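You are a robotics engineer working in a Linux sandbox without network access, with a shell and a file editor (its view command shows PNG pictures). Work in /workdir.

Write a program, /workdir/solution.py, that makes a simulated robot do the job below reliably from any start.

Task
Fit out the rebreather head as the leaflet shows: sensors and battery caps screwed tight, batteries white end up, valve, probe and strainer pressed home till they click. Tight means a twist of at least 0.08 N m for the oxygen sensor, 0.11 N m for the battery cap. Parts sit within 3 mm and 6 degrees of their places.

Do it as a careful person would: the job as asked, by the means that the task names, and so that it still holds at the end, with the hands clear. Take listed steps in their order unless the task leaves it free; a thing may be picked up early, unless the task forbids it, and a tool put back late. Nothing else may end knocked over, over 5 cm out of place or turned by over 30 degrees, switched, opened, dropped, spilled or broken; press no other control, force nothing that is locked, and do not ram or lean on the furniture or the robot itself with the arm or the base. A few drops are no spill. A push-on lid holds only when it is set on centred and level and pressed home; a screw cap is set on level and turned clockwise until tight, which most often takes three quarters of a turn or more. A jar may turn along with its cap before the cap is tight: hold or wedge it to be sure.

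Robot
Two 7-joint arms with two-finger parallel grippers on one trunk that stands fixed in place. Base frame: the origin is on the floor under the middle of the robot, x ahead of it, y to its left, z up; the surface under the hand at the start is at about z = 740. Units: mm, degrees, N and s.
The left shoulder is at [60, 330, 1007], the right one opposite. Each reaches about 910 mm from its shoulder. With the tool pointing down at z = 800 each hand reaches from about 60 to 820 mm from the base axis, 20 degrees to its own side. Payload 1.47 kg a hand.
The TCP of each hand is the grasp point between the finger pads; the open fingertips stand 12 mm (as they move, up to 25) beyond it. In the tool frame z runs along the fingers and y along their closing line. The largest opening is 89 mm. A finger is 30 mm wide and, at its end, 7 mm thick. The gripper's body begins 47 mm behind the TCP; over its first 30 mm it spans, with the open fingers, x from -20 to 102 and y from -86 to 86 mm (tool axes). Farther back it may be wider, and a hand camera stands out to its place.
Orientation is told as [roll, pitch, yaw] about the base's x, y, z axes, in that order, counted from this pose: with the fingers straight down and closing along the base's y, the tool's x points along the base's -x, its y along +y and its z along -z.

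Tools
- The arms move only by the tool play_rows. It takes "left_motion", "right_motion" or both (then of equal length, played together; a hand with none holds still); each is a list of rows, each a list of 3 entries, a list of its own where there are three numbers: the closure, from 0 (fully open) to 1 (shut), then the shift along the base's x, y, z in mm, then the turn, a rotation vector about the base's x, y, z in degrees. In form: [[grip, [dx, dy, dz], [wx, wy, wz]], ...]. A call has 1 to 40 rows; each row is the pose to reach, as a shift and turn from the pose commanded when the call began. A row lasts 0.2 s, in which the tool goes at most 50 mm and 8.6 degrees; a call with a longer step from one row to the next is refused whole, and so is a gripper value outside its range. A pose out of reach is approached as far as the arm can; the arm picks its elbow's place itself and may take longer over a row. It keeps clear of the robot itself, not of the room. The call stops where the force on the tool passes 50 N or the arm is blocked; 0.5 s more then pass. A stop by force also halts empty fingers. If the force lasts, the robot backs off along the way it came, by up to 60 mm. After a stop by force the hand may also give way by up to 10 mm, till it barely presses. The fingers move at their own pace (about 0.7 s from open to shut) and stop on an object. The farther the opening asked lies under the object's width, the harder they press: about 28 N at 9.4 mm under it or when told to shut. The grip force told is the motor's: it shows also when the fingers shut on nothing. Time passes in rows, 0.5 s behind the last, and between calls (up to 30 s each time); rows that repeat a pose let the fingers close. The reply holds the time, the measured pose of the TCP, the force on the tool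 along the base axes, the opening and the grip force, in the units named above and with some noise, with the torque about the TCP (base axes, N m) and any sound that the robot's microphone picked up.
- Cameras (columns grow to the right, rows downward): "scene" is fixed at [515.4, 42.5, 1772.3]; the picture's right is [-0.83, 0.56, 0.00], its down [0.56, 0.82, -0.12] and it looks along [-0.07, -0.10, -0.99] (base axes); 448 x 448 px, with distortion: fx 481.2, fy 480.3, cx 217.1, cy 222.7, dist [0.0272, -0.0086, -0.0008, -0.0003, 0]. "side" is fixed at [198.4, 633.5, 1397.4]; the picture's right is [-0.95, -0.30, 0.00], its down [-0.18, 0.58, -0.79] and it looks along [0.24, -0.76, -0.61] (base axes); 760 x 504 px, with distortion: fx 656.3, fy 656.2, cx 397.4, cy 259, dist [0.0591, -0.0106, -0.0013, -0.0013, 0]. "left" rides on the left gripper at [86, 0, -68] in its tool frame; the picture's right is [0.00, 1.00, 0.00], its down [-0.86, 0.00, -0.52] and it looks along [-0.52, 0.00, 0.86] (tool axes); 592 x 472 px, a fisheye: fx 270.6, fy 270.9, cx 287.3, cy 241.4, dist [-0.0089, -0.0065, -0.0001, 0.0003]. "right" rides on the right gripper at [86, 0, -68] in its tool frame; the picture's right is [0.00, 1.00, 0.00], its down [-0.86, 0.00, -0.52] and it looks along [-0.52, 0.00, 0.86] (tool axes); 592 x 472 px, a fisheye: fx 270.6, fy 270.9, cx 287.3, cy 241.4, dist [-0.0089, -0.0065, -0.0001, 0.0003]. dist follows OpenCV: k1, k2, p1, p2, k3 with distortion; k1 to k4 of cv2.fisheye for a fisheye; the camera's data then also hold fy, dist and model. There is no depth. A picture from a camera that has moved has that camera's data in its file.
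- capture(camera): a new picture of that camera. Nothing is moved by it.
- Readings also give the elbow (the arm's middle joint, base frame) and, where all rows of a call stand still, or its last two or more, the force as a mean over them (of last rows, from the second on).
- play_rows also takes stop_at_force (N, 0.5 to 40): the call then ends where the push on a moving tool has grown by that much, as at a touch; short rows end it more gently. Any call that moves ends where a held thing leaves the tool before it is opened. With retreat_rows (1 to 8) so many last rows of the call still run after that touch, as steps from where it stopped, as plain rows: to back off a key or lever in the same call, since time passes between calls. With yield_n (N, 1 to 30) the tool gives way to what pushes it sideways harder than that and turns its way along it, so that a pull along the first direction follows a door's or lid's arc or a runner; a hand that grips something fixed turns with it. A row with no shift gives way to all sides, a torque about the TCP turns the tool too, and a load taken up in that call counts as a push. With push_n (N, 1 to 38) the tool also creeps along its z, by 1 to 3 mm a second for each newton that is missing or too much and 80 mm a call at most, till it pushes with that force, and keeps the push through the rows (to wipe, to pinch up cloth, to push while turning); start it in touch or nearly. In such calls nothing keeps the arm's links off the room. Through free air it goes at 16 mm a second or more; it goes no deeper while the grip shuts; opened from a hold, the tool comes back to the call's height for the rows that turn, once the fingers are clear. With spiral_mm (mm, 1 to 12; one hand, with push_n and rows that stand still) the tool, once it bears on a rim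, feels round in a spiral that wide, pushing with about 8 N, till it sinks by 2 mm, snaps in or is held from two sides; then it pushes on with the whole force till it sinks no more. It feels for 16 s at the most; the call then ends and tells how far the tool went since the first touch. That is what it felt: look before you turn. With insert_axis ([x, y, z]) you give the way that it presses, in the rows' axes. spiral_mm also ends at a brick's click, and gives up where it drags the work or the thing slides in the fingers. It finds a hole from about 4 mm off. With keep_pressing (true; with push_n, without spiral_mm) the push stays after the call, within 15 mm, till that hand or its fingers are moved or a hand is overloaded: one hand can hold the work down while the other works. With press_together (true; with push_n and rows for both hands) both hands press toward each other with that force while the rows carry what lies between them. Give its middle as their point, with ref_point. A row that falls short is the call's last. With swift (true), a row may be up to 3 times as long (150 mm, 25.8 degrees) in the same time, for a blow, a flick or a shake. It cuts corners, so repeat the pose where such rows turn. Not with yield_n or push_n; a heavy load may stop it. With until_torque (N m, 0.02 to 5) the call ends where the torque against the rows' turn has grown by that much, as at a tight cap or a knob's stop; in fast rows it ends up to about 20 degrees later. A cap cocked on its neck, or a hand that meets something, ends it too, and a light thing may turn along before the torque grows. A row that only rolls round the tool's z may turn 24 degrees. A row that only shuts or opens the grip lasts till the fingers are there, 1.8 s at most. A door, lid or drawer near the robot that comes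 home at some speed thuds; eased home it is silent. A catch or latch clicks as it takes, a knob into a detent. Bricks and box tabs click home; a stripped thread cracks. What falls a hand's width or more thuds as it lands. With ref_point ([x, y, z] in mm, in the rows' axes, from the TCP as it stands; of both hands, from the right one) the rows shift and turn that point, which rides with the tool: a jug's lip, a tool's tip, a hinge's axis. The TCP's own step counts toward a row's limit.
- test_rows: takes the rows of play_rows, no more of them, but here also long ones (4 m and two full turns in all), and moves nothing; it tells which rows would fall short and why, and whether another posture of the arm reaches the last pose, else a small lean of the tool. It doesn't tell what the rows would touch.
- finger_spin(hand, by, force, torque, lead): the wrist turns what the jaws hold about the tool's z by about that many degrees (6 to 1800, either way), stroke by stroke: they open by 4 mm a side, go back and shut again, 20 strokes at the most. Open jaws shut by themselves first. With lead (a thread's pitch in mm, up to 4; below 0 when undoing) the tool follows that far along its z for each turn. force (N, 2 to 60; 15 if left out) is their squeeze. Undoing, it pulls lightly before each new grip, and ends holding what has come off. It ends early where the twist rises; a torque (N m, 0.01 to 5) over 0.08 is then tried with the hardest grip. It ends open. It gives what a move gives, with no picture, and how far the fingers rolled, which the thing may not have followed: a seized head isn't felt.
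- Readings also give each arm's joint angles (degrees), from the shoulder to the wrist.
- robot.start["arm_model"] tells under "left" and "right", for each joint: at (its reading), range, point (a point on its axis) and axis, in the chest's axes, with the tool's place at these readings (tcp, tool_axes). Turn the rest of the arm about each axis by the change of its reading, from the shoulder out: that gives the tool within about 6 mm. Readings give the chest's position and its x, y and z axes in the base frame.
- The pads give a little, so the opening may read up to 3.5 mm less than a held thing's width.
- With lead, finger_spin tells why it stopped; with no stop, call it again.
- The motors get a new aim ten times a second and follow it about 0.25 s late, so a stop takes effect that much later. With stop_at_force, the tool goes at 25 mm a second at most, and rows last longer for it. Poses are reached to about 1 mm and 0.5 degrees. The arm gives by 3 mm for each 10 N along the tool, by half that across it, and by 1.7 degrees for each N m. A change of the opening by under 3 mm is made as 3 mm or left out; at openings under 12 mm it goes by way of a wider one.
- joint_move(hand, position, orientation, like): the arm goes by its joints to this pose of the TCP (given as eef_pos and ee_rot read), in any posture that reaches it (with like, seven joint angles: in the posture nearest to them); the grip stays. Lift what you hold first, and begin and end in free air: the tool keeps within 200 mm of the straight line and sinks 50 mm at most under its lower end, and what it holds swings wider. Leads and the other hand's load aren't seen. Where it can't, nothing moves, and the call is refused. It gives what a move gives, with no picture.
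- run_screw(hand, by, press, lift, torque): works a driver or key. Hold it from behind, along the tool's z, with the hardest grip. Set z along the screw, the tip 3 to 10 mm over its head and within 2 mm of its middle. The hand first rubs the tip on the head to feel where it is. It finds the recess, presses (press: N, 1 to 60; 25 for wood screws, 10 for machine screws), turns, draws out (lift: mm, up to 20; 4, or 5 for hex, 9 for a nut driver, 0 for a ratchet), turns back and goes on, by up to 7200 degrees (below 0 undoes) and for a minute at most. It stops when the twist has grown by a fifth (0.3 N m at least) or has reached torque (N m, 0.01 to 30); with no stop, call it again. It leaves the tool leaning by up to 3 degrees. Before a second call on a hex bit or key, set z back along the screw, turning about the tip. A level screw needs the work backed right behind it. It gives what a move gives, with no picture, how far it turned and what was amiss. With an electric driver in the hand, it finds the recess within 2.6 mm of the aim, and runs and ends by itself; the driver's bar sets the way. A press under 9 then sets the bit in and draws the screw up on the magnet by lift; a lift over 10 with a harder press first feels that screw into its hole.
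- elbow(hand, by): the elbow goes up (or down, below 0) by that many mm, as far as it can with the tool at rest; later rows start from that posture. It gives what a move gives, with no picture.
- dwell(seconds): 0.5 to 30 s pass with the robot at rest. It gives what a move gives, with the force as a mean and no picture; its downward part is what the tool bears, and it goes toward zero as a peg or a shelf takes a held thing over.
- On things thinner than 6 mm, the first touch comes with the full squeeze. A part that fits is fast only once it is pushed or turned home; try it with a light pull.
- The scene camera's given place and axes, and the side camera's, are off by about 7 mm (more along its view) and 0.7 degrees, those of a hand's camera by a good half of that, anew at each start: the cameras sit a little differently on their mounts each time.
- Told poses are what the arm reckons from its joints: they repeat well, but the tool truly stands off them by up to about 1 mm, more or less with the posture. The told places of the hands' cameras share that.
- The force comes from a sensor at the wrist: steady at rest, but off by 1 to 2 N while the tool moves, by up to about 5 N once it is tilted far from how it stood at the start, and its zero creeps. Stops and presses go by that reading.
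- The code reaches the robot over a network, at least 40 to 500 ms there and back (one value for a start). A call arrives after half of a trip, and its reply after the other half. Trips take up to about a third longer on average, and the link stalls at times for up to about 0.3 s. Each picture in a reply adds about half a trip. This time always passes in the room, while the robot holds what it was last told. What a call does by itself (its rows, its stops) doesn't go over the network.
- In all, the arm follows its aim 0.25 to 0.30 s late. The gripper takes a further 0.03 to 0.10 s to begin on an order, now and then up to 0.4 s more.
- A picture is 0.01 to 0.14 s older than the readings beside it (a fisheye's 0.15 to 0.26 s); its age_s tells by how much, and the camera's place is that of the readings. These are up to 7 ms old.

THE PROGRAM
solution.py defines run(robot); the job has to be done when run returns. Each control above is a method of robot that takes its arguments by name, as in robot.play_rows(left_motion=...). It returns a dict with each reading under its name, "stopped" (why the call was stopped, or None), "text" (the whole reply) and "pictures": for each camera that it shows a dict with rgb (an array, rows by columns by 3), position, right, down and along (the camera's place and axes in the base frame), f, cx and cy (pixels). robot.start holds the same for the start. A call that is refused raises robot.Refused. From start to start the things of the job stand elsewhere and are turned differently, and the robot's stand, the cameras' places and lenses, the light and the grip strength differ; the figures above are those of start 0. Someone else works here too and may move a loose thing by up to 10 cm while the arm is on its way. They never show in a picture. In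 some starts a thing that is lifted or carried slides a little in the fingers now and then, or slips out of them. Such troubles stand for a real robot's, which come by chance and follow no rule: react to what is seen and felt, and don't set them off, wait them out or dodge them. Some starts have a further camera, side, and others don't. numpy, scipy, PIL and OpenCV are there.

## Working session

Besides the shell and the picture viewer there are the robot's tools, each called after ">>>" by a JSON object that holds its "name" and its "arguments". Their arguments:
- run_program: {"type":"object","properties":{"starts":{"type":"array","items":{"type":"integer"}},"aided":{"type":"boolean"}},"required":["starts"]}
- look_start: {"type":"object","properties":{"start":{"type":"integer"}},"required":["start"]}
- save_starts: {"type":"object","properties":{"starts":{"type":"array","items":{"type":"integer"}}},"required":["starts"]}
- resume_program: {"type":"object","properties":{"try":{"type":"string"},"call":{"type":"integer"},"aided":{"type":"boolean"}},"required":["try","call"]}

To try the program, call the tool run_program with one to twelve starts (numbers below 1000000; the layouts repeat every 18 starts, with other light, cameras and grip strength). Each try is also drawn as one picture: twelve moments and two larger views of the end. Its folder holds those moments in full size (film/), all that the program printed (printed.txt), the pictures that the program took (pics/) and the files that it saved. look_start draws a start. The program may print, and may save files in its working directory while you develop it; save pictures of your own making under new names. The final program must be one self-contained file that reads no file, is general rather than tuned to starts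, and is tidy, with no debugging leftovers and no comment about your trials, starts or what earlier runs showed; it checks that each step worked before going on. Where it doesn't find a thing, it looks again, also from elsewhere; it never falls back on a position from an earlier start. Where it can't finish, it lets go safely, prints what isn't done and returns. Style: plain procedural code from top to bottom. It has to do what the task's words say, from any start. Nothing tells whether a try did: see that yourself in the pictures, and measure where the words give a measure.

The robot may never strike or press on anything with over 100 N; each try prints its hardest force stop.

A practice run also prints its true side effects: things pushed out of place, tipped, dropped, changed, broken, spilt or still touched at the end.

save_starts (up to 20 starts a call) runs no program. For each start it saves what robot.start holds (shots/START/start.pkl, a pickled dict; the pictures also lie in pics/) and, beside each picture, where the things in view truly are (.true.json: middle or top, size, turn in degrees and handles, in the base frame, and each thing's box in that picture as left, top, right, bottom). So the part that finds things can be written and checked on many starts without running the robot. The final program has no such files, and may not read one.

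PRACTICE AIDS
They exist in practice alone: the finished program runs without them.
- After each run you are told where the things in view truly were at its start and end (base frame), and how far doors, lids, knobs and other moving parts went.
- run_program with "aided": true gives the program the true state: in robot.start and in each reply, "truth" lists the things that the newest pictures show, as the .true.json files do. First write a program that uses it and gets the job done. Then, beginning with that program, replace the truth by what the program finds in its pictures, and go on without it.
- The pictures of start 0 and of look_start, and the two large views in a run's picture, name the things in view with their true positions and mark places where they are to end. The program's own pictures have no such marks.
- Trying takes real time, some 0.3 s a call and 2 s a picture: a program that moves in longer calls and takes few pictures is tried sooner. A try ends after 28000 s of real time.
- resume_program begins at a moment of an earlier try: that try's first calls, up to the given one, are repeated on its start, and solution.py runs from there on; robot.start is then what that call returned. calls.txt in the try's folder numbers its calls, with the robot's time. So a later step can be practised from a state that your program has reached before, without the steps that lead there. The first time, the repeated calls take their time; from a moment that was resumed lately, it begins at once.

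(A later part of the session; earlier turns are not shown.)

```bash
cd /workdir && cat src/a_base.py src/b_data.py src/c_shapes.py
```

```text
"""Fits out the rebreather head in the order of its leaflet.

The hand cameras are calibrated on the head itself. Each part is found by its colour and its
outline, taken by the top (a lying one by way of the other hand), set into its socket under a
force guard, and then screwed tight or pressed home. All poses are (position, axes) pairs.
"""

import functools
import itertools

import cv2
import numpy as np
from scipy.spatial.transform import Rotation

HANDS = ("left", "right")
SIDE = {"left": 1, "right": -1}
AHEAD, LEFT, UP = np.eye(3)
TOOL_DOWN = np.diag([-1.0, 1.0, -1.0])
FULL_OPENING = 88.8
FLANGE = 247

world = {}


class Setback(Exception):
    """A step did not go as it should."""


def unit(v):
    v = np.asarray(v, float)
    return v / (np.linalg.norm(v, axis=-1, keepdims=True) + 1e-12)


def length(v):
    return np.linalg.norm(v, axis=-1)


def dot(a, b):
    return np.sum(a * b, axis=-1, keepdims=True)


def across(v, axis):
    """The part of v that is square to a unit axis."""
    return v - axis * dot(v, axis)


def angle(a, b):
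    return np.degrees(np.arccos(np.clip(dot(unit(a), unit(b))[..., 0], -1, 1)))


def turn(vector):
    """Rotation matrix of a rotation vector in degrees."""
    return Rotation.from_rotvec(np.array(vector, float), degrees=True).as_matrix()


def turn_vector(matrix):
    return Rotation.from_matrix(matrix).as_rotvec(degrees=True)


def swing(a, b):
    """Shortest rotation vector that takes direction a to direction b."""
    return unit(np.cross(a, b)) * angle(a, b)


def frame(z, x):
    """Axes with the given z, and x as near as possible to the given one."""
    z = unit(z)
    x = unit(across(np.asarray(x, float), z))
    return np.stack([x, np.cross(z, x), z], axis=-1)


def heading(degrees):
    a = np.radians(degrees)
    return np.stack([np.cos(a), np.sin(a), np.zeros_like(a)], axis=-1)


def spread(low, high, step):
    """The middles of equal pieces of a range."""
    count = max(1, round((high - low) / step))
    return low + (np.arange(count) + 0.5) * (high - low) / count


def marks(low, high, step):
    """Evenly spaced values from one end of a range to the other."""
    return np.linspace(low, high, int(np.ceil((high - low) / step)) + 1)


def grid(xs, ys, zs):
    return np.stack(np.meshgrid(xs, ys, zs), axis=-1).reshape(-1, 3).astype(float)


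def placed(points, position, axes):
    """Points of a body in the outer frame, for one pose of it or for many."""
    return position[..., None, :] + points @ np.swapaxes(axes, -1, -2)


def standing(points, spot):
    """The same for a body that stands level at a spot: x, y, z and heading."""
    return spot[:3] + np.asarray(points, float) @ turn(spot[3] * UP).T


def other(hand):
    return HANDS[hand == "left"]
TABLE_Z = 740.0
BOARD_HALF, BOARD_HEIGHT, BOARD_BORDER = np.array([140.0, 280.0]), 11.0, 4.0
BOARD_COLOUR = np.array([0.72, 0.90, 1.0])
HEAD_RADIUS, HEAD_HEIGHT = 88.0, 53.0
HEAD_ON_BOARD = np.array([25.0, 0.0, 0.0])
LEAFLET_HALF, LEAFLET_LENGTH, LEAFLET_SLOPE = 211.0, 306.0, np.array([0.5, 0.0, 0.866])

# Holders and rests in the board's frame: x, y, height over the board, radius.
HOLDERS = [(-85, y, 9, 12.7) for y in (122, 183.5, 245)] + [(-90, y, 18, 14) for y in (-125, -183)]
HOLDERS += [(-85, -243, 11, 10), (60, -245, 18, 8)] + [(x, y, 12, 5.5) for x in (-29, -20, -10, -1) for y in (167, 223)]

# Sockets in the head's frame: x, y, height of the rim over the table, outer and inner radius.
SOCKETS = {
    "left sensor": (-42, 56, 61, 13.7, 8.7),
    "middle sensor": (-42, 0, 61, 13.7, 8.7),
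    "right sensor": (-42, -56, 61, 13.7, 8.7),
    "valve": (66, 22, 65, 10.7, 5.5),
    "probe": (66, -24, 65, 7.8, 3.2),
    "left battery": (28, 54, 103, 11.7, 9.8),
    "right battery": (28, -54, 103, 11.7, 9.8),
    "tube": (12, 0, 67, 19.8, 15.9),
}

# Places of the parts in the leaflet's order: kind, socket, and the heights of the part's foot over
# the table when it bears on the rim, when it is set in, and when it is home.
PLACES = {
    "left sensor": ("sensor", "left sensor", 61, 56, 53),
    "middle sensor": ("sensor", "middle sensor", 61, 56, 53),
    "right sensor": ("sensor", "right sensor", 61, 56, 53),
    "contact bar": ("bar", "middle sensor", 105, 93, 93),
    "valve": ("valve", "valve", 65, 53, 53),
    "probe": ("probe", "probe", 65, 53, 53),
    "left battery": ("battery", "left battery", 103, 51, 51),
    "right battery": ("battery", "right battery", 103, 51, 51),
    "left cap": ("cap", "left battery", 103, 96, 93),
    "right cap": ("cap", "right battery", 103, 96, 93),
    "tube": ("tube", "tube", 67, 51, 51),
    "sleeve": ("sleeve", "tube", 131, 71, 71),
    "strainer": ("strainer", "tube", 131, 119, 119),
}
TORQUES = {"sensor": 0.17, "cap": 0.22}
THREAD_LEAD = 1.0
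PRESSES = ("valve", "probe", "strainer")

# Round parts as stacks of cylinders from the foot up: from, to, radius, colour.
STACKS = {
    "sleeve": [(0, 36, 25, "yellow")],
    "cap": [(0, 28, 16.3, "red")],
    "probe": [(0, 12, 2.5, "steel"), (12, 49, 7.5, "orange")],
    "sensor": [(0, 8.3, 7.8, "white"), (8.3, 31, 14.6, "white"), (31, 41, 14.2, "teal"), (41, 52, 2.8, "brass")],
    "strainer": [(0, 17, 19, "blue")],
    "battery": [(0, 55, 9, "blue"), (55, 65, 9, "white")],
    "valve": [(0, 12, 5, "brass"), (12, 20, 10.4, "brass"), (20, 49.7, 12.3, "dark"), (49.7, 53, 4.6, "brass")],
    "tube": [(0, 16, 15, "grey"), (16, 20, 21, "grey"), (20, 80, 15, "grey")],
}
BAR_HALF = np.array([12.0, 70.0, 5.0])

# Radius of the opening in the foot and in the top.
BORES = {"cap": (12.5, 0), "tube": (12, 12), "sleeve": (16, 16), "strainer": (15.5, 0)}

# The colours that give parts away, and how far over the foot they lie; the plainest come first.
KEY_COLOURS = {
    "green": {"bar": 5},
    "yellow": {"sleeve": 18},
    "red": {"cap": 14},
    "orange": {"probe": 30},
    "teal": {"sensor": 37},
    "blue": {"strainer": 8, "battery": 27},
    "brass": {"valve": 14},
    "grey": {"tube": 40},
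}

# Where the fingers take a part: from, to, its width there, and how far they reach over its top.
GRIPS = {
    "sensor": (8, 41, 29, 11),
    "bar": (0, 10, 24, 8),
    "valve": (20, 50, 25, 12),
    "probe": (12, 49, 15, 13),
    "battery": (0, 65, 18, 11),
    "cap": (0, 28, 33, 12),
    "tube": (20, 80, 30, 18),
    "sleeve": (0, 36, 50, 11),
    "strainer": (0, 17, 38, 11),
}

# Where the fingers take a part by its thin end: the middle of the pads, and the width there.
STUBS = {"sensor": (59.5, 5.4), "probe": (-5.5, 5), "valve": (-5.5, 10)}

# Ranges of hue, saturation and brightness in a picture that is balanced on the board.
COLOURS = {
    "green": ((135, 162), (0.3, 1), (0.15, 2)),
    "yellow": ((42, 62), (0.5, 1), (0.25, 3)),
    "brass": ((38, 64), (0.3, 1), (0.25, 3)),
    "orange": ((14, 32), (0.5, 1), (0.4, 3)),
    "red": ((-12, 8), (0.45, 1), (0.12, 3)),
    "teal": ((174, 192), (0.44, 1), (0.2, 2)),
    "blue": ((212, 238), (0.42, 1), (0.2, 3)),
    "board": ((194, 208), (0.22, 0.36), (0.7, 1.4)),
    "grey": ((200, 222), (0.14, 0.215), (0.38, 0.92)),
    "dark": ((-180, 180), (0, 0.35), (0, 0.55)),
    "white": ((-180, 180), (0, 0.14), (0.8, 3)),
    "steel": ((-180, 180), (0, 0.2), (0, 3)),
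}

# Outline of a finger as its camera sees it, from the tip of the pad: start, end, outward direction.
FINGER_EDGES = [
    ((-10, 0, -2.2), (10, 0, -2.2), (0, 0, 1)),
    ((-14.5, 0, -24), (-14.5, 0, -7), (0, -1, 0)),
    ((15, 3.0, -2.0), (15, 5.5, -2.0), (0, 0, 1)),
    ((15, 7.5, -13), (15, 7.5, -4), (0, 1, 0)),
]

APPROACH, TAKING_GAP, RELEASE_GAP = 45, 16, 7
ARM_GIVE = 0.8
ATTEMPTS = 6

# Where the cameras look from, ahead of the head and to either side of it.
SURVEY = [(-50, 130), (110, 170), (20, 340)]

# The same for a part that is not found so, with the cameras' height and the breadth that is searched.
FURTHER_SURVEYS = [
    ([(-100, 150), (-80, 320), (150, 330), (40, 120)], 260, 480),
    ([(-60, 480), (60, 540), (-60, 620)], 320, 850),
]
# Shapes of the parts, the head and the hand


def height(kind):
    return 2 * BAR_HALF[2] if kind == "bar" else STACKS[kind][-1][1]


def middle(part):
    return part["position"] + part["axes"][:, 2] * height(part["kind"]) / 2


def in_base(part, position, axes):
    """A part given in some frame, brought out of it."""
    return dict(part, position=position + axes @ part["position"], axes=axes @ part["axes"])


def in_frame(part, position, axes):
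    return dict(part, position=(part["position"] - position) @ axes, axes=axes.T @ part["axes"])


def at_place(place, level):
    """The part of a place with its foot at a height over the table."""
    kind, socket = PLACES[place][:2]
    head = world["head"]
    return dict(kind=kind, position=standing([*SOCKETS[socket][:2], level], head), axes=turn(head[3] * UP))


def fitted_parts():
    return [at_place(place, level) for place, level in world["fitted"].items()]


def held_parts():
    return [in_base(part, *tool(hand)) for hand, part in world["held"].items()]


def stack_skin(stack, bores, step):
    """Patches of a stack's surface, as rows of point, normal, area and colour."""
    rows = []
    radii = [bores[0]] + [section[2] for section in stack] + [bores[1]]
    for i, (low, high, radius, colour) in enumerate(stack):
        bands = spread(low, high, step)
        rings = [(z, radius, 0, (high - low) / len(bands)) for z in bands]
        for z, inner, facing in ((low, radii[i], -1), (high, radii[i + 2], 1)):
            if inner < radius - 1:
                bands = spread(inner, radius, step)
                rings += [(z, r, facing, (radius - inner) / len(bands)) for r in bands]
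        for z, r, facing, breadth in rings:
            spokes = heading(spread(0, 360, min(np.degrees(step / r), 60)) + 7 * z)
            area = 2 * np.pi * r * breadth / len(spokes)
            rows += [(r * s + z * UP, facing * UP if facing else s, area, colour) for s in spokes]
    return rows


@functools.cache
def skin(kind, step=7.0):
    """Points, normals, areas and colours of a part's surface in its own frame."""
    if kind != "bar":
        rows = stack_skin(STACKS[kind], BORES.get(kind, (0, 0)), step)
    else:
        rows = []
        for i, sign in itertools.product(range(3), (-1, 1)):
            spans = [[sign * h] if j == i else spread(-h, h, step) for j, h in enumerate(BAR_HALF)]
            rows += [(p + BAR_HALF[2] * UP, sign * np.eye(3)[i], step**2, "green") for p in grid(*spans)]
    return [np.array(column) for column in zip(*rows)]


@functools.cache
def cylinder_shell(low, high, radius):
    """Points close together on the wall and the top of a cylinder."""
    rings = [(z, radius) for z in marks(low, high, 5)] + [(high, r) for r in np.arange(radius - 6, 0, -6)]
    return np.concatenate([r * heading(spread(0, 360, min(230 / r, 60))) + z * UP for z, r in rings])


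def box_shell(low, high, step):
    points = grid(*(marks(a, b, step) for a, b in zip(low, high)))
    return points[(np.isclose(points, low) | np.isclose(points, high)).any(axis=1)]


def shell(part):
    """Points close together on a part's surface."""
    if part["kind"] == "bar":
        points = box_shell(-BAR_HALF, BAR_HALF, 4) + BAR_HALF[2] * UP
    else:
        points = np.concatenate([cylinder_shell(*section[:3]) for section in STACKS[part["kind"]]])
    return placed(points, part["position"], part["axes"])


def solids(parts, head=True):
    """The given parts and the head as stacks of cylinders, each with its pose."""
    found = []
    for part in parts:
        if part["kind"] == "bar":
            lengthwise = frame(part["axes"][:, 1], part["axes"][:, 0])
            found += [([(-70, 70, 7)], middle(part) + x * part["axes"][:, 0], lengthwise) for x in (-6, 6)]
        else:
            found.append((STACKS[part["kind"]], part["position"], part["axes"]))
    if head:
        found.append(([(BOARD_HEIGHT, HEAD_HEIGHT, HEAD_RADIUS)], world["head"][:3], np.eye(3)))
        for name, (x, y, top, outer, _) in SOCKETS.items():
            stack = [(HEAD_HEIGHT, top, outer)] + [(HEAD_HEIGHT, top - 11, 15)] * ("battery" in name)
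            found.append((stack, standing([x, y, 0], world["head"]), np.eye(3)))
    return found


def distance_to(bodies, points):
    """Distance of points from the nearest of some solids; 0 inside."""
    nearest = np.full(points.shape[:-1], np.inf)
    for stack, position, axes in bodies:
        local = (points - position) @ axes
        for low, high, radius, *_ in stack:
            along = np.maximum(abs(local[..., 2] - (low + high) / 2) - (high - low) / 2, 0)
            nearest = np.minimum(nearest, np.hypot(np.maximum(length(local[..., :2]) - radius, 0), along))
    return nearest


def pierce(stack, eye, points, shrink=0.0):
    """How far along the rays from eye to points each cylinder of a stack is met; inf if it isn't."""
    low, high, radius = (np.array([section[:3] for section in stack]) + np.array([1, -1, -1]) * shrink).T
    rays = (points - eye + 1e-9)[:, None]
    a, b = np.sum(rays[..., :2] ** 2, axis=-1), rays[..., :2] @ eye[:2]
    square = b * b - a * (eye[:2] @ eye[:2] - radius**2)
    root, ends = np.sqrt(abs(square)), np.stack([low - eye[2], high - eye[2]])[:, None] / rays[..., 2]
    enter = np.maximum((-b - root) / a, ends.min(axis=0))
    leave = np.minimum((-b + root) / a, ends.max(axis=0))
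    return np.where((square > 0) & (enter < leave) & (leave > 0), enter, np.inf)


def ground(points):
    """Height of the table, the board or the head's disc under points."""
    board, head = world["board"], world["head"]
    over_board = (abs((points - board[:3]) @ turn(board[3] * UP))[..., :2] < BOARD_HALF).all(axis=-1)
    over_head = length(points[..., :2] - head[:2]) < HEAD_RADIUS - 3
    return TABLE_Z + np.where(over_head, HEAD_HEIGHT, over_board * BOARD_HEIGHT)


@functools.cache
def rims(kind):
    """The circular edges of a round part: points, tangents, outward directions, and which are bores."""
    stack, rows = STACKS[kind], []
    for i, (low, high, radius, _) in enumerate(stack):
        for z, facing in ((low, -1), (high, 1)):
            step = radius - (stack[i + facing][2] if 0 <= i + facing < len(stack) else 0)
            for s in heading(spread(0, 360, 140 / radius)) if step >= 0 else ():
                rounding = 0.25 * (step > 1) * (s + facing * UP)
                rows.append((radius * s + z * UP - rounding, np.cross(UP, s), s + facing * UP, 0))
    for radius, z, facing in zip(BORES.get(kind, ()), (0, height(kind)), (-1, 1)):
        for s in heading(spread(0, 360, 10)) if radius else ():
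            rows.append((radius * s + z * UP, np.cross(UP, s), -s, facing))
    return [np.array(column) for column in zip(*rows)]


def stack_outline(kind, eye):
    """Edges of a round part seen from eye: points, tangents, outward directions, colours in and out."""
    stack = STACKS[kind]
    points, tangents, outward, bore = rims(kind)
    facing = bore * (eye[2] - points[:, 2]) >= 0
    pieces = [(points[facing], tangents[facing], outward[facing])]
    bearing, distance = np.degrees(np.arctan2(eye[1], eye[0])), length(eye[:2])
    for low, high, radius, _ in stack:
        if distance > 1.5 * radius:
            for s in heading(bearing + np.degrees(np.arccos(radius / distance)) * np.array([-1, 1])):
                line = radius * s + spread(low + 0.5, high - 0.5, 2.5)[:, None] * UP
                pieces.append((line, 0 * line + UP, 0 * line + s))
    points, tangents, outward = (np.concatenate(column) for column in zip(*pieces))
    beside = unit(np.cross(points - eye, tangents))
    beside *= np.sign(dot(beside, outward))
    colours = np.array([section[3] for section in stack] + [""])
    hits = [pierce(stack, eye, points + shift * beside) for shift in (-0.9, 0.9)]
    inside, outside = (colours[np.where(np.isinf(t.min(axis=1)), -1, t.argmin(axis=1))] for t in hits)
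    keep = (pierce(stack, eye, points, 0.5).min(axis=1) > 1) & (inside != "")
    return points[keep], tangents[keep], beside[keep], inside[keep], outside[keep]


def bar_outline(eye):
    """The same for the contact bar: its box against the background, and its eyelets."""
    rows, centre, axes = [], BAR_HALF[2] * UP, np.eye(3)
    for i, p, q in itertools.product(range(3), (-1, 1), (-1, 1)):
        a, b = p * axes[i - 1], q * axes[i - 2]
        if sum(normal @ (eye - centre) > abs(normal) @ BAR_HALF for normal in (a, b)) == 1:
            line = centre + (a + b) * BAR_HALF + spread(-BAR_HALF[i], BAR_HALF[i], 3)[:, None] * axes[i]
            rows += [(point, axes[i], a + b, "green", "") for point in line]
    for y, s in itertools.product((-56, 0, 56), heading(spread(0, 360, 20))):
        rows.append((2 * centre + y * LEFT + 7 * s, np.cross(UP, s), -s, "green", "brass"))
    return [np.array(column) for column in zip(*rows)]


def outline(part, eye):
    eye = (eye - part["position"]) @ part["axes"]
    points, tangents, outward, *colours = bar_outline(eye) if part["kind"] == "bar" else stack_outline(part["kind"], eye)
    return placed(points, part["position"], part["axes"]), tangents @ part["axes"].T, outward @ part["axes"].T, *colours


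def fingertip(opening):
    """How far the fingertips stand beyond the TCP."""
    return np.sqrt(55**2 - (opening / 2 - 8.95) ** 2) - 30


def hand_boxes(opening):
    """The hand as boxes in the tool frame: their low and their high corners."""
    half, tip = opening / 2, fingertip(opening)
    finger = [
        ((-15.5, half, tip - 10), (15.5, half + 7.5, tip)),
        ((-15.5, half, tip - 45), (15.5, half + 12.5, tip - 10)),
        ((-14, half, tip - 70), (14, half + 22, tip - 45)),
        ((-8, half, tip - 95), (8, 59 + 0.305 * opening, tip - 57)),
    ]
    mirrored = [((a[0], -b[1], a[2]), (b[0], -a[1], b[2])) for a, b in finger]
    body = [
        ((-29, -53, -100), (29, 53, -46)),
        ((-42, -56, -160), (42, 56, -97)),
        ((-66, -24, -122), (-29, 24, -76)),
        ((68, -19, -103), (112, 19, -61)),
        ((39, -12, -129), (84, 12, -81)),
        ((-54, -54, -290), (54, 54, -160)),
    ]
    boxes = np.array(finger + mirrored + body, float)
    return boxes[:, 0], boxes[:, 1]


@functools.cache
def hand_shell(opening):
    return np.concatenate([box_shell(low, high, 5 if high[2] > -10 else 16) for low, high in zip(*hand_boxes(opening))])


def clearance(points, poses, opening):
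    """The least distance, up to 15 mm, between points and a hand at some poses."""
    low, high = hand_boxes(opening)
    local = np.concatenate([(points - position) @ axes for position, axes in poses])
    local = local[(local[:, 2] < high[0, 2] + 15) & (abs(local[:, 1]) < high[3, 1] + 15) & (abs(local[:, 0]) < 127)]
    gaps = np.maximum(np.maximum(low - local[:, None], local[:, None] - high), 0)
    return np.sqrt(np.einsum("ijk,ijk->ij", gaps, gaps).min(initial=15**2))


def leaflet_shell():
    sheet = grid([0], marks(-LEAFLET_HALF, LEAFLET_HALF, 10), [0]) + marks(0, LEAFLET_LENGTH, 10)[:, None, None] * LEAFLET_SLOPE
    edges = grid(marks(0, 190, 10), (-LEAFLET_HALF, LEAFLET_HALF), marks(0, 260, 10))
    edges = edges[edges[:, 2] < edges[:, 0] * LEAFLET_SLOPE[2] / LEAFLET_SLOPE[0]]
    return standing(np.vstack([sheet.reshape(-1, 3), edges]), world["leaflet"]) - 3 * AHEAD


def obstacles(around, spare=None, radius=200):
    """Points on everything near a spot, except on one part."""
    parts = world["loose"] + fitted_parts()
    clouds = [shell(part) for part in parts if spare is None or (part["position"] != spare["position"]).any()]
    clouds += [cylinder_shell(*section) + position for stack, position, _ in solids([]) for section in stack]
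    for x, y, top, size in HOLDERS:
        clouds.append(standing(cylinder_shell(0, top, size) + [x, y, BOARD_HEIGHT], world["board"]))
    floor = np.vstack([grid(*[marks(-span, span, span / 11)] * 2, [0]) for span in (44, 130)]) + around
    floor[:, 2] = ground(floor) - 2
    points = np.concatenate(clouds + [floor, leaflet_shell()])
    return points[length((points - around)[:, :2]) < radius]
```

```bash
cd /workdir && cat src/d_motion.py src/e_camera.py
```

```text
# Moving the arms


def listen(reply):
    for line in reply["text"].splitlines():
        if line.startswith("heard"):
            world["sounds"] += [sound for sound in ("snap", "click", "pop") if sound in line]


def clicked():
    """Whether a part was heard to click home, and not to come out again."""
    return bool(world["sounds"]) and world["sounds"][-1] != "pop"


def send(control, **arguments):
    """Calls a control of the robot and keeps its readings."""
    try:
        world["reading"] = getattr(world["robot"], control)(**arguments)
    except world["robot"].Refused as refusal:
        raise Setback(f"{control} was refused: {refusal}")
    world["commanded"].pop(arguments.get("hand"), None)
    listen(world["reading"])
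    return world["reading"]


def tool(hand):
    """Measured position and axes of a hand's TCP."""
    reading = world["reading"]
    axes = Rotation.from_euler("xyz", reading[hand + "_ee_rot"], degrees=True).as_matrix()
    return np.array(reading[hand + "_eef_pos"]), axes @ TOOL_DOWN


def commanded(hand):
    """The pose from which a hand's next rows count."""
    return world["commanded"].get(hand) or tool(hand)


def note_arrival(hand, pose):
    """The readings scatter about the commanded pose, so they correct it only in part unless it was missed."""
    position, axes = tool(hand)
    shift, twist = position - pose[0], turn_vector(axes @ pose[1].T)
    share = 0.3 if length(shift) < 1.3 and length(twist) < 0.8 and not world["reading"]["stopped"] else 1
    world["commanded"][hand] = pose[0] + share * shift, turn(share * twist) @ pose[1]


def width(hand):
    return world["reading"][hand + "_gripper_width"]


def joints(hand):
    return np.array(world["reading"][hand + "_joint angles"])


def arm_strain(hand, position, axes):
    """How far the arm must stretch for a pose, the wrist's twist from its middle, and its bend."""
    shoulder, z = world["shoulder"][hand], axes[..., 2]
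    flange = position - FLANGE * z
    side = unit(across(shoulder - flange, z))
    for _ in range(3):
        line = flange + 76 * side - shoulder
        stretch = length(line)[..., None]
        ahead = (297.7**2 - 351.2**2 + stretch**2) / (2 * stretch)
        rise = np.sqrt(np.maximum(297.7**2 - ahead**2, 0)) + 77
        forearm = shoulder + ahead * unit(line) + rise * unit(across(UP, unit(line)))
        side = unit(across(forearm - flange, z))
    twist = np.degrees(np.arctan2(-dot(side, axes[..., 1]), -dot(side, axes[..., 0])))
    return stretch[..., 0], twist[..., 0], angle(flange + 76 * side - forearm, z)


def joint_senses(hand):
    """The signs with which the first joint reads a heading and the last one a twist."""
    model = world["robot"].start["arm_model"][hand]
    return np.sign(model["axis"][0][2]), -np.sign(np.dot(model["axis"][6], np.array(model["tool_axes"])[2]))


def outward(hand, position):
    return unit(across(position - world["shoulder"][hand], UP))


def eased(hand, position, axes, limit=636):
    """The pose, leant outward as far as the arm needs to reach it."""
    for _ in range(100):
        if arm_strain(hand, position, axes)[0] <= limit:
            break
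        axes = turn(0.5 * np.cross(outward(hand, position), UP)) @ axes
    return position, axes


def path(hand, start, goal, step, turn_step, unwind=False):
    """Poses on a straight line; with unwind the tool rolls the way that the wrist allows."""
    (p0, r0), (p1, r1) = start, goal
    lean = swing(r0[:, 2], r1[:, 2])
    roll = turn_vector((turn(lean) @ r0).T @ r1)[2]

    def poses(count):
        s = np.arange(count + 1)[:, None] / count
        return p0 + s * (p1 - p0), turn(s * lean) @ r0 @ turn(s * roll * UP)

    if unwind:
        twist = np.unwrap(arm_strain(hand, *poses(24))[1], period=360)
        twist += 360 * round((joint_senses(hand)[1] * joints(hand)[6] - twist[0]) / 360)
        roll += 360 * round(twist[-1] / 360)
    count = max(length(p1 - p0) / step, (length(lean) + abs(roll)) / turn_step)
    return list(zip(*poses(int(count) + 1)))[1:]


def play(tracks, **options):
    """Plays lists of poses, one for each hand named, in as few calls as will do; returns why it was stopped."""
    count = max(len(track) for track in tracks.values())
    tracks = {hand: track + track[-1:] * (count - len(track)) for hand, track in tracks.items()}
    for first in range(0, count, 40):
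        motions = {}
        for hand, track in tracks.items():
            p0, r0 = commanded(hand)
            steps = [((p - p0).tolist(), turn_vector(r @ r0.T).tolist()) for p, r in track[first : first + 40]]
            motions[hand + "_motion"] = [[world["grip"][hand], shift, twist] for shift, twist in steps]
        stopped = send("play_rows", **motions, **options)["stopped"]
        for hand, track in tracks.items():
            note_arrival(hand, track[: first + 40][-1])
        if stopped:
            break
    for hand, hold in list(world["held"].items()):
        if width(hand) < 0.2 * hold["width"] or (list(tracks) == [hand] and "left the tool" in (stopped or "")):
            raise Setback(f"the {world['held'].pop(hand)['kind']} slipped out of the {hand} hand")
    return stopped


def move(hand, position, axes=None, step=25, rest=0, **options):
    """A straight move, with some rows at rest after it; returns why it was stopped."""
    start = commanded(hand)
    track = path(hand, start, (position, start[1] if axes is None else axes), step, 8.4)
    return play({hand: track + track[-1:] * rest}, **options)


def shift_by(hand, shift, **options):
    return move(hand, commanded(hand)[0] + shift, **options)


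def stay(hand, rows, **options):
    return play({hand: [commanded(hand)] * rows}, **options)


def load(hand):
    """The force with which something bears a hand up."""
    return world["reading"][hand + "_contact_force"][2]


def press(hand, spot, force, depth):
    """From a touch, presses down in steps until a click, a force or a depth; returns the force reached.

    The arm gives way under the load, also outward, so its aim is moved to keep the TCP over a spot.
    The load is taken off again at the end.
    """
    (aim, axes), zero, lowest = commanded(hand), load(hand), tool(hand)[0][2] - depth
    step = 2.5 * UP + 0.5 * outward(hand, spot)
    for _ in range(30):
        aim = aim - step - 0.8 * across(tool(hand)[0] - spot, UP)
        if move(hand, aim, axes, rest=2):
            return 0
        world["commanded"][hand], reached = (aim, axes), load(hand) - zero
        if clicked() or reached > force or tool(hand)[0][2] < lowest:
            break
    move(hand, tool(hand)[0], axes, step=5, rest=2)
    return reached


def set_opening(hand, opening, wait=True):
    """Sets the opening in mm, at once or along with the next move."""
    world["grip"][hand] = float(np.clip(1 - opening / FULL_OPENING, 0, 1))
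    if wait:
        stay(hand, 1)


def flight_level():
    tops = [middle(part)[2] + height(part["kind"]) / 2 for part in world["loose"] + fitted_parts()]
    return max(tops + [TABLE_Z + SOCKETS["left battery"][2]]) + 18


def hover(hand, position, axes):
    """A pose raised until the hand and its load clear everything, and drawn back from the leaflet."""
    level = flight_level()
    body = np.vstack([hand_shell(round(width(hand)))] + [shell(part) for h, part in world["held"].items() if h == hand])
    for _ in range(2):
        position = position + UP * max(level - position[2] - (body @ axes[2]).min(), 0)
        axes = eased(hand, position, axes, 642)[1]
    while "leaflet" in world and clearance(leaflet_shell(), [(position, axes)], 60) < 14:
        position = position + [-6, 0, 2]
    return position, axes


def route(hand, goal):
    """Poses that lead up, across and down to a goal."""
    start = tool(hand)
    above, over = hover(hand, *start), hover(hand, *goal)
    corners = [above] * (3 if length(above[0] - start[0]) > 3 else 1)
    corners += [hover(hand, *pose) for pose in path(hand, above, over, 55, 17, unwind=True)]
    corners += [over] * (2 if length(over[0] - goal[0]) > 3 else 0) + [goal] * 4
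    return [pose for a, b in zip([start] + corners, corners) for pose in path(hand, a, b, 60, 20)]


def arrived(hand, goal):
    position, axes = tool(hand)
    return length(position - goal[0]) < 4 and length(turn_vector(axes @ goal[1].T)) < 2.5


def reset_posture(hand, goal):
    """Goes to a pose over the goal by the joints, with the elbow up and the wrist unwound."""
    move(hand, *hover(hand, *tool(hand)))
    position, axes = hover(hand, *goal)
    position, axes = eased(hand, position + 45 * UP, axes)
    move(hand, *eased(hand, tool(hand)[0] + 45 * UP, tool(hand)[1]))
    x, y, _ = outward(hand, position - FLANGE * axes[:, 2])
    first, last = joint_senses(hand)
    like = [first * np.degrees(np.arctan2(y, x)), 20, 0, 80, 0, 80, last * float(arm_strain(hand, position, axes)[1])]
    orientation = Rotation.from_matrix(axes @ TOOL_DOWN).as_euler("xyz", degrees=True)
    try:
        send("joint_move", hand=hand, position=position.tolist(), orientation=orientation.tolist(), like=[float(a) for a in like])
    except Setback:
        send("elbow", hand=hand, by=150)


def travel(goals):
    """Takes each hand named over everything to its goal, where it comes to rest."""
    play({hand: route(hand, goal) for hand, goal in goals.items()}, swift=True)
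    for hand, goal in goals.items():
        if not arrived(hand, goal) or abs(joints(hand)[2]) > 80:
            reset_posture(hand, goal)
            play({hand: route(hand, goal)}, swift=True)
        if not arrived(hand, goal):
            world["failed"].append((hand, *goal))
            raise Setback(f"the {hand} hand did not get where it was sent")


def outward_pose(hand, position, lean=0.0):
    """A pose with the camera on the far side and the fingers leant outward."""
    ahead = outward(hand, position)
    return eased(hand, position, turn(lean * np.cross(ahead, UP)) @ frame(-UP, ahead))


def rest_pose(hand):
    return outward_pose(hand, world["shoulder"][hand] + [310, 170 * SIDE[hand], -10])
# Pictures


def aim(view):
    """Sets a view's camera pose from the tool's pose and the camera's mounting."""
    position, axes = view["tool"]
    offset, tilt = world["mount"][view["hand"]]
    shift = world["calibration"][view["hand"]]
    view["eye"] = position + axes @ (offset + tilt @ shift[:3])
    view["axes"] = axes @ tilt @ turn(shift[3:])
    return view


def make_view(hand, picture):
    view = dict(picture, hand=hand, tool=tool(hand), width=width(hand), maps={})
    view["image"] = cv2.GaussianBlur(picture["rgb"].astype(np.float32), (0, 0), 0.6)
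    return aim(view)


def look(hand):
    reply = world["robot"].capture(camera=hand)
    listen(reply)
    return make_view(hand, reply["pictures"][hand])


def project(view, points):
    local = (points - view["eye"]) @ view["axes"]
    x, y, z = local[..., 0], local[..., 1], local[..., 2]
    k = view["dist"]
    radius = np.hypot(x, y) + 1e-9
    t = np.arctan2(radius, z)
    t2 = t * t
    scale = t * (1 + t2 * (k[0] + t2 * (k[1] + t2 * (k[2] + t2 * k[3])))) / radius
    return np.stack([view["f"] * x * scale + view["cx"], view["fy"] * y * scale + view["cy"]], axis=-1)


def sample(image, pixels, method=cv2.INTER_LINEAR):
    """Image values at any array of pixels; 0 outside the image."""
    flat = pixels.reshape(-1, 2).astype(np.float32)
    table = np.resize(flat, (len(flat) // 1024 + 1, 1024, 2))
    values = cv2.remap(image, table, None, method).reshape(-1, *image.shape[2:])
    return values[: len(flat)].reshape(pixels.shape[:-1] + image.shape[2:])


def in_picture(view, points):
    pixels = project(view, points)
    rows, columns = view["image"].shape[:2]
    inside = (pixels > 6).all(-1) & (pixels < [columns - 6, rows - 6]).all(-1)
    return inside & (angle(points - view["eye"], view["axes"][:, 2]) < 59)


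def behind_hand(view, points):
    """Which points a hand hides from its own camera."""
    position, axes = view["tool"]
    eye = (view["eye"] - position) @ axes
    rays = ((points - view["eye"]) @ axes + 1e-9)[..., None, :]
    low, high = (corner[:9] for corner in hand_boxes(view["width"]))
    near, far = (low - eye) / rays, (high - eye) / rays
    enter, leave = np.minimum(near, far).max(axis=-1), np.maximum(near, far).min(axis=-1)
    return ((enter < leave) & (enter < 1) & (leave > 0)).any(axis=-1)


def visible(view, points, bodies=()):
    """Which points a view shows, past its own hand and the given solids."""
    shown = in_picture(view, points) & ~behind_hand(view, points)
    for stack, position, axes in bodies:
        hits = pierce(stack, (view["eye"] - position) @ axes, (points - position) @ axes, 0.4)
        shown &= hits.min(axis=1) > 0.998
    return shown


def set_gain(hand, views):
    """Balances a camera on the board."""
    spots = grid(marks(-120, 120, 12), marks(-264, 264, 12), [BOARD_HEIGHT])
    spots = standing(spots[abs(spots[:, 1]) > 120], world["board"])
    values = [sample(view["image"], project(view, spots[visible(view, spots)])) for view in views]
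    world["gain"][hand] = BOARD_COLOUR / np.median(np.concatenate(values), axis=0)


def balanced(view):
    """Hue, saturation and brightness of a view, with the board as the measure of white and of light."""
    hsv = cv2.cvtColor(view["image"] * world["gain"][view["hand"]].astype(np.float32), cv2.COLOR_RGB2HSV)
    hues, saturations = COLOURS["board"][:2]
    board = (abs(hsv[..., 0] - np.mean(hues)) < 9) & (abs(hsv[..., 1] - np.mean(saturations)) < 0.08)
    board &= hsv[..., 2] > 0.5
    hsv[..., 2] /= np.median(hsv[..., 2][board]) if board.sum() > 3000 else 1
    return cv2.split(hsv)


def colour_map(view, colour):
    """How well each pixel matches a colour, in 64ths. "light" and "bluish" are measures that need no balance."""
    if colour not in view["maps"]:
        if colour == "light":
            match = np.log1p(view["image"] @ np.float32([0.06, 0.04, 0]))
        elif colour == "bluish":
            match = np.clip(2 + 2 * np.log((view["image"][..., 2] + 8) / (view["image"][..., 0] + 8)), 0, 3.9)
        else:
            match = 1
            for values, (low, high), soft in zip(balanced(view), COLOURS[colour], (6, 0.06, 0.1)):
                off = (values - (low + high) / 2 + 180) % 360 - 180
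                match = match * np.clip(1 + ((high - low) / 2 - abs(off)) / soft, 0, 1)
        view["maps"][colour] = np.uint8(64 * match + 0.5)
    return view["maps"][colour]


def colour_at(view, colour, pixels):
    return sample(colour_map(view, colour), pixels) / np.float32(64)


def colour_match(view, colours, pixels):
    """How well pixels match the colours named for their first axis."""
    match = np.zeros(pixels.shape[:-1], np.float32)
    for colour in np.unique(colours):
        match[colours == colour] = colour_at(view, colour, pixels[colours == colour])
    return match


def edge_errors(view, points, tangents, outward, reach, strength):
    """Looks across each projected edge point for the edge in the picture.

    strength turns the pixels along the search lines into edge strengths. Returns the points, their
    errors in pixels, how these change with the points' positions, and the strengths found.
    """
    pixels = project(view, points)
    slope = np.stack([project(view, points + 0.1 * e) - pixels for e in np.eye(3)], axis=-1) * 10
    along = unit(np.einsum("nij,nj->ni", slope, tangents))
    normal = along[:, ::-1] * [1, -1]
    normal *= np.where(dot(normal, np.einsum("nij,nj->ni", slope, outward)) < 0, -1, 1)
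    steps = np.arange(-reach - 2.5, reach + 2.6, 0.5)
    lines = pixels[:, None] + steps[:, None] * normal[:, None]
    values = sum(sample(view["image"], lines + s * along[:, None], cv2.INTER_CUBIC) for s in (-0.7, 0.7))
    found, weights = strength((values[:, 5:-3] - values[:, 3:-5]) / 2, lines)
    steps = steps[4:-4]
    peaks = (found[:, 1:-1] >= found[:, :-2]) & (found[:, 1:-1] > found[:, 2:])
    ranked = peaks * (found * weights)[:, 1:-1] / (1 + (steps[1:-1] / reach) ** 2)
    best, rows = np.argmax(ranked, axis=1) + 1, np.arange(len(points))
    a, b, c = (found[rows, best + i] for i in (-1, 0, 1))
    errors = steps[best] + 0.25 * np.clip((a - c) / np.minimum(a - 2 * b + c, -1e-6), -1, 1)
    strengths = (found * weights)[rows, best] * (ranked.max(axis=1) > 0)
    return points, errors, np.einsum("ni,nij->nj", normal, slope), strengths


def brightening(signs):
    """Edge strength for edges that get brighter (1) or darker (-1) outward."""
    return lambda change, lines: (change @ [0.6, 0.4, 0.0] * np.reshape(signs, (-1, 1)), 1)


def trust(errors, strengths, reach):
    """Weights of edge points: strong ones that agree with the model count."""
    return np.sqrt(np.clip((strengths - 2) / 8, 0, 1)) / (1 + (2 * errors / reach) ** 2)


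def outline_errors(view, part, bodies, reach):
    """Edge errors along the visible outline of a part."""
    edges = outline(part, view["eye"])
    shown = visible(view, edges[0], bodies)
    points, tangents, outward, inside, outside = (column[shown] for column in edges)

    def strength(change, lines):
        match = colour_match(view, inside, lines)
        within, beyond = (match[:, :-8] + match[:, 1:-7]) / 2, (match[:, 8:] + match[:, 7:-1]) / 2
        border = (0.3 + 1.7 * within) * (1 - 0.8 * beyond)
        return length(change), np.where((inside != outside)[:, None], border, 0.8)

    return edge_errors(view, points, tangents, outward, reach, strength)


def ring_points(names, radius, count):
    spokes = heading(spread(0, 360, 360 / count))
    rings = [np.array(SOCKETS[name][:3]) + spokes * radius(*SOCKETS[name][3:]) for name in names]
    return np.reshape(rings, (-1, 3)), np.tile(spokes, (len(names), 1))


def open_sockets():
    return [name for name in SOCKETS if name not in world["fitted"]]


def ring_errors(view, head, bodies, reach):
    """Edge errors on the rims of the open sockets."""
    outer, spokes = ring_points(open_sockets(), lambda outer, inner: outer, 24)
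    inner = ring_points(open_sockets(), lambda outer, inner: inner, 24)[0]
    points = standing(np.vstack([outer, inner]), head)
    shown = visible(view, points, bodies)
    spokes = (np.vstack([spokes, spokes]) @ turn(head[3] * UP).T)[shown]
    signs = np.repeat([-1, 1], len(outer))[shown]
    return edge_errors(view, points[shown], np.cross(UP, spokes), spokes, reach, brightening(signs))


def finger_outline(view):
    """The outline of the hand's own fingers: points, tangents and outward directions."""
    tip = np.array([0, view["width"] / 2, fingertip(view["width"])])
    pieces = []
    for side, (start, end, outward) in itertools.product((-1, 1), FINGER_EDGES):
        line = np.linspace(start, end, 10) + tip
        pieces.append(np.stack([line, 0 * line + unit(line[-1] - line[0]), 0 * line + outward]) * [1, side, 1])
    position, axes = view["tool"]
    points, tangents, outward = np.concatenate(pieces, axis=1) @ axes.T
    return points + position, tangents, outward


def finger_errors(view, reach):
    return edge_errors(view, *finger_outline(view), reach, brightening(1))


def solve(rows, values):
    return np.linalg.lstsq(np.vstack(rows), np.concatenate(values), rcond=None)[0]


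def agreement(errors, strengths):
    """The share of edge points at which the picture has an edge."""
    return np.sum(np.clip(strengths / 6, 0, 1) * (abs(errors) < 1.1)) / (len(errors) + 10)
```

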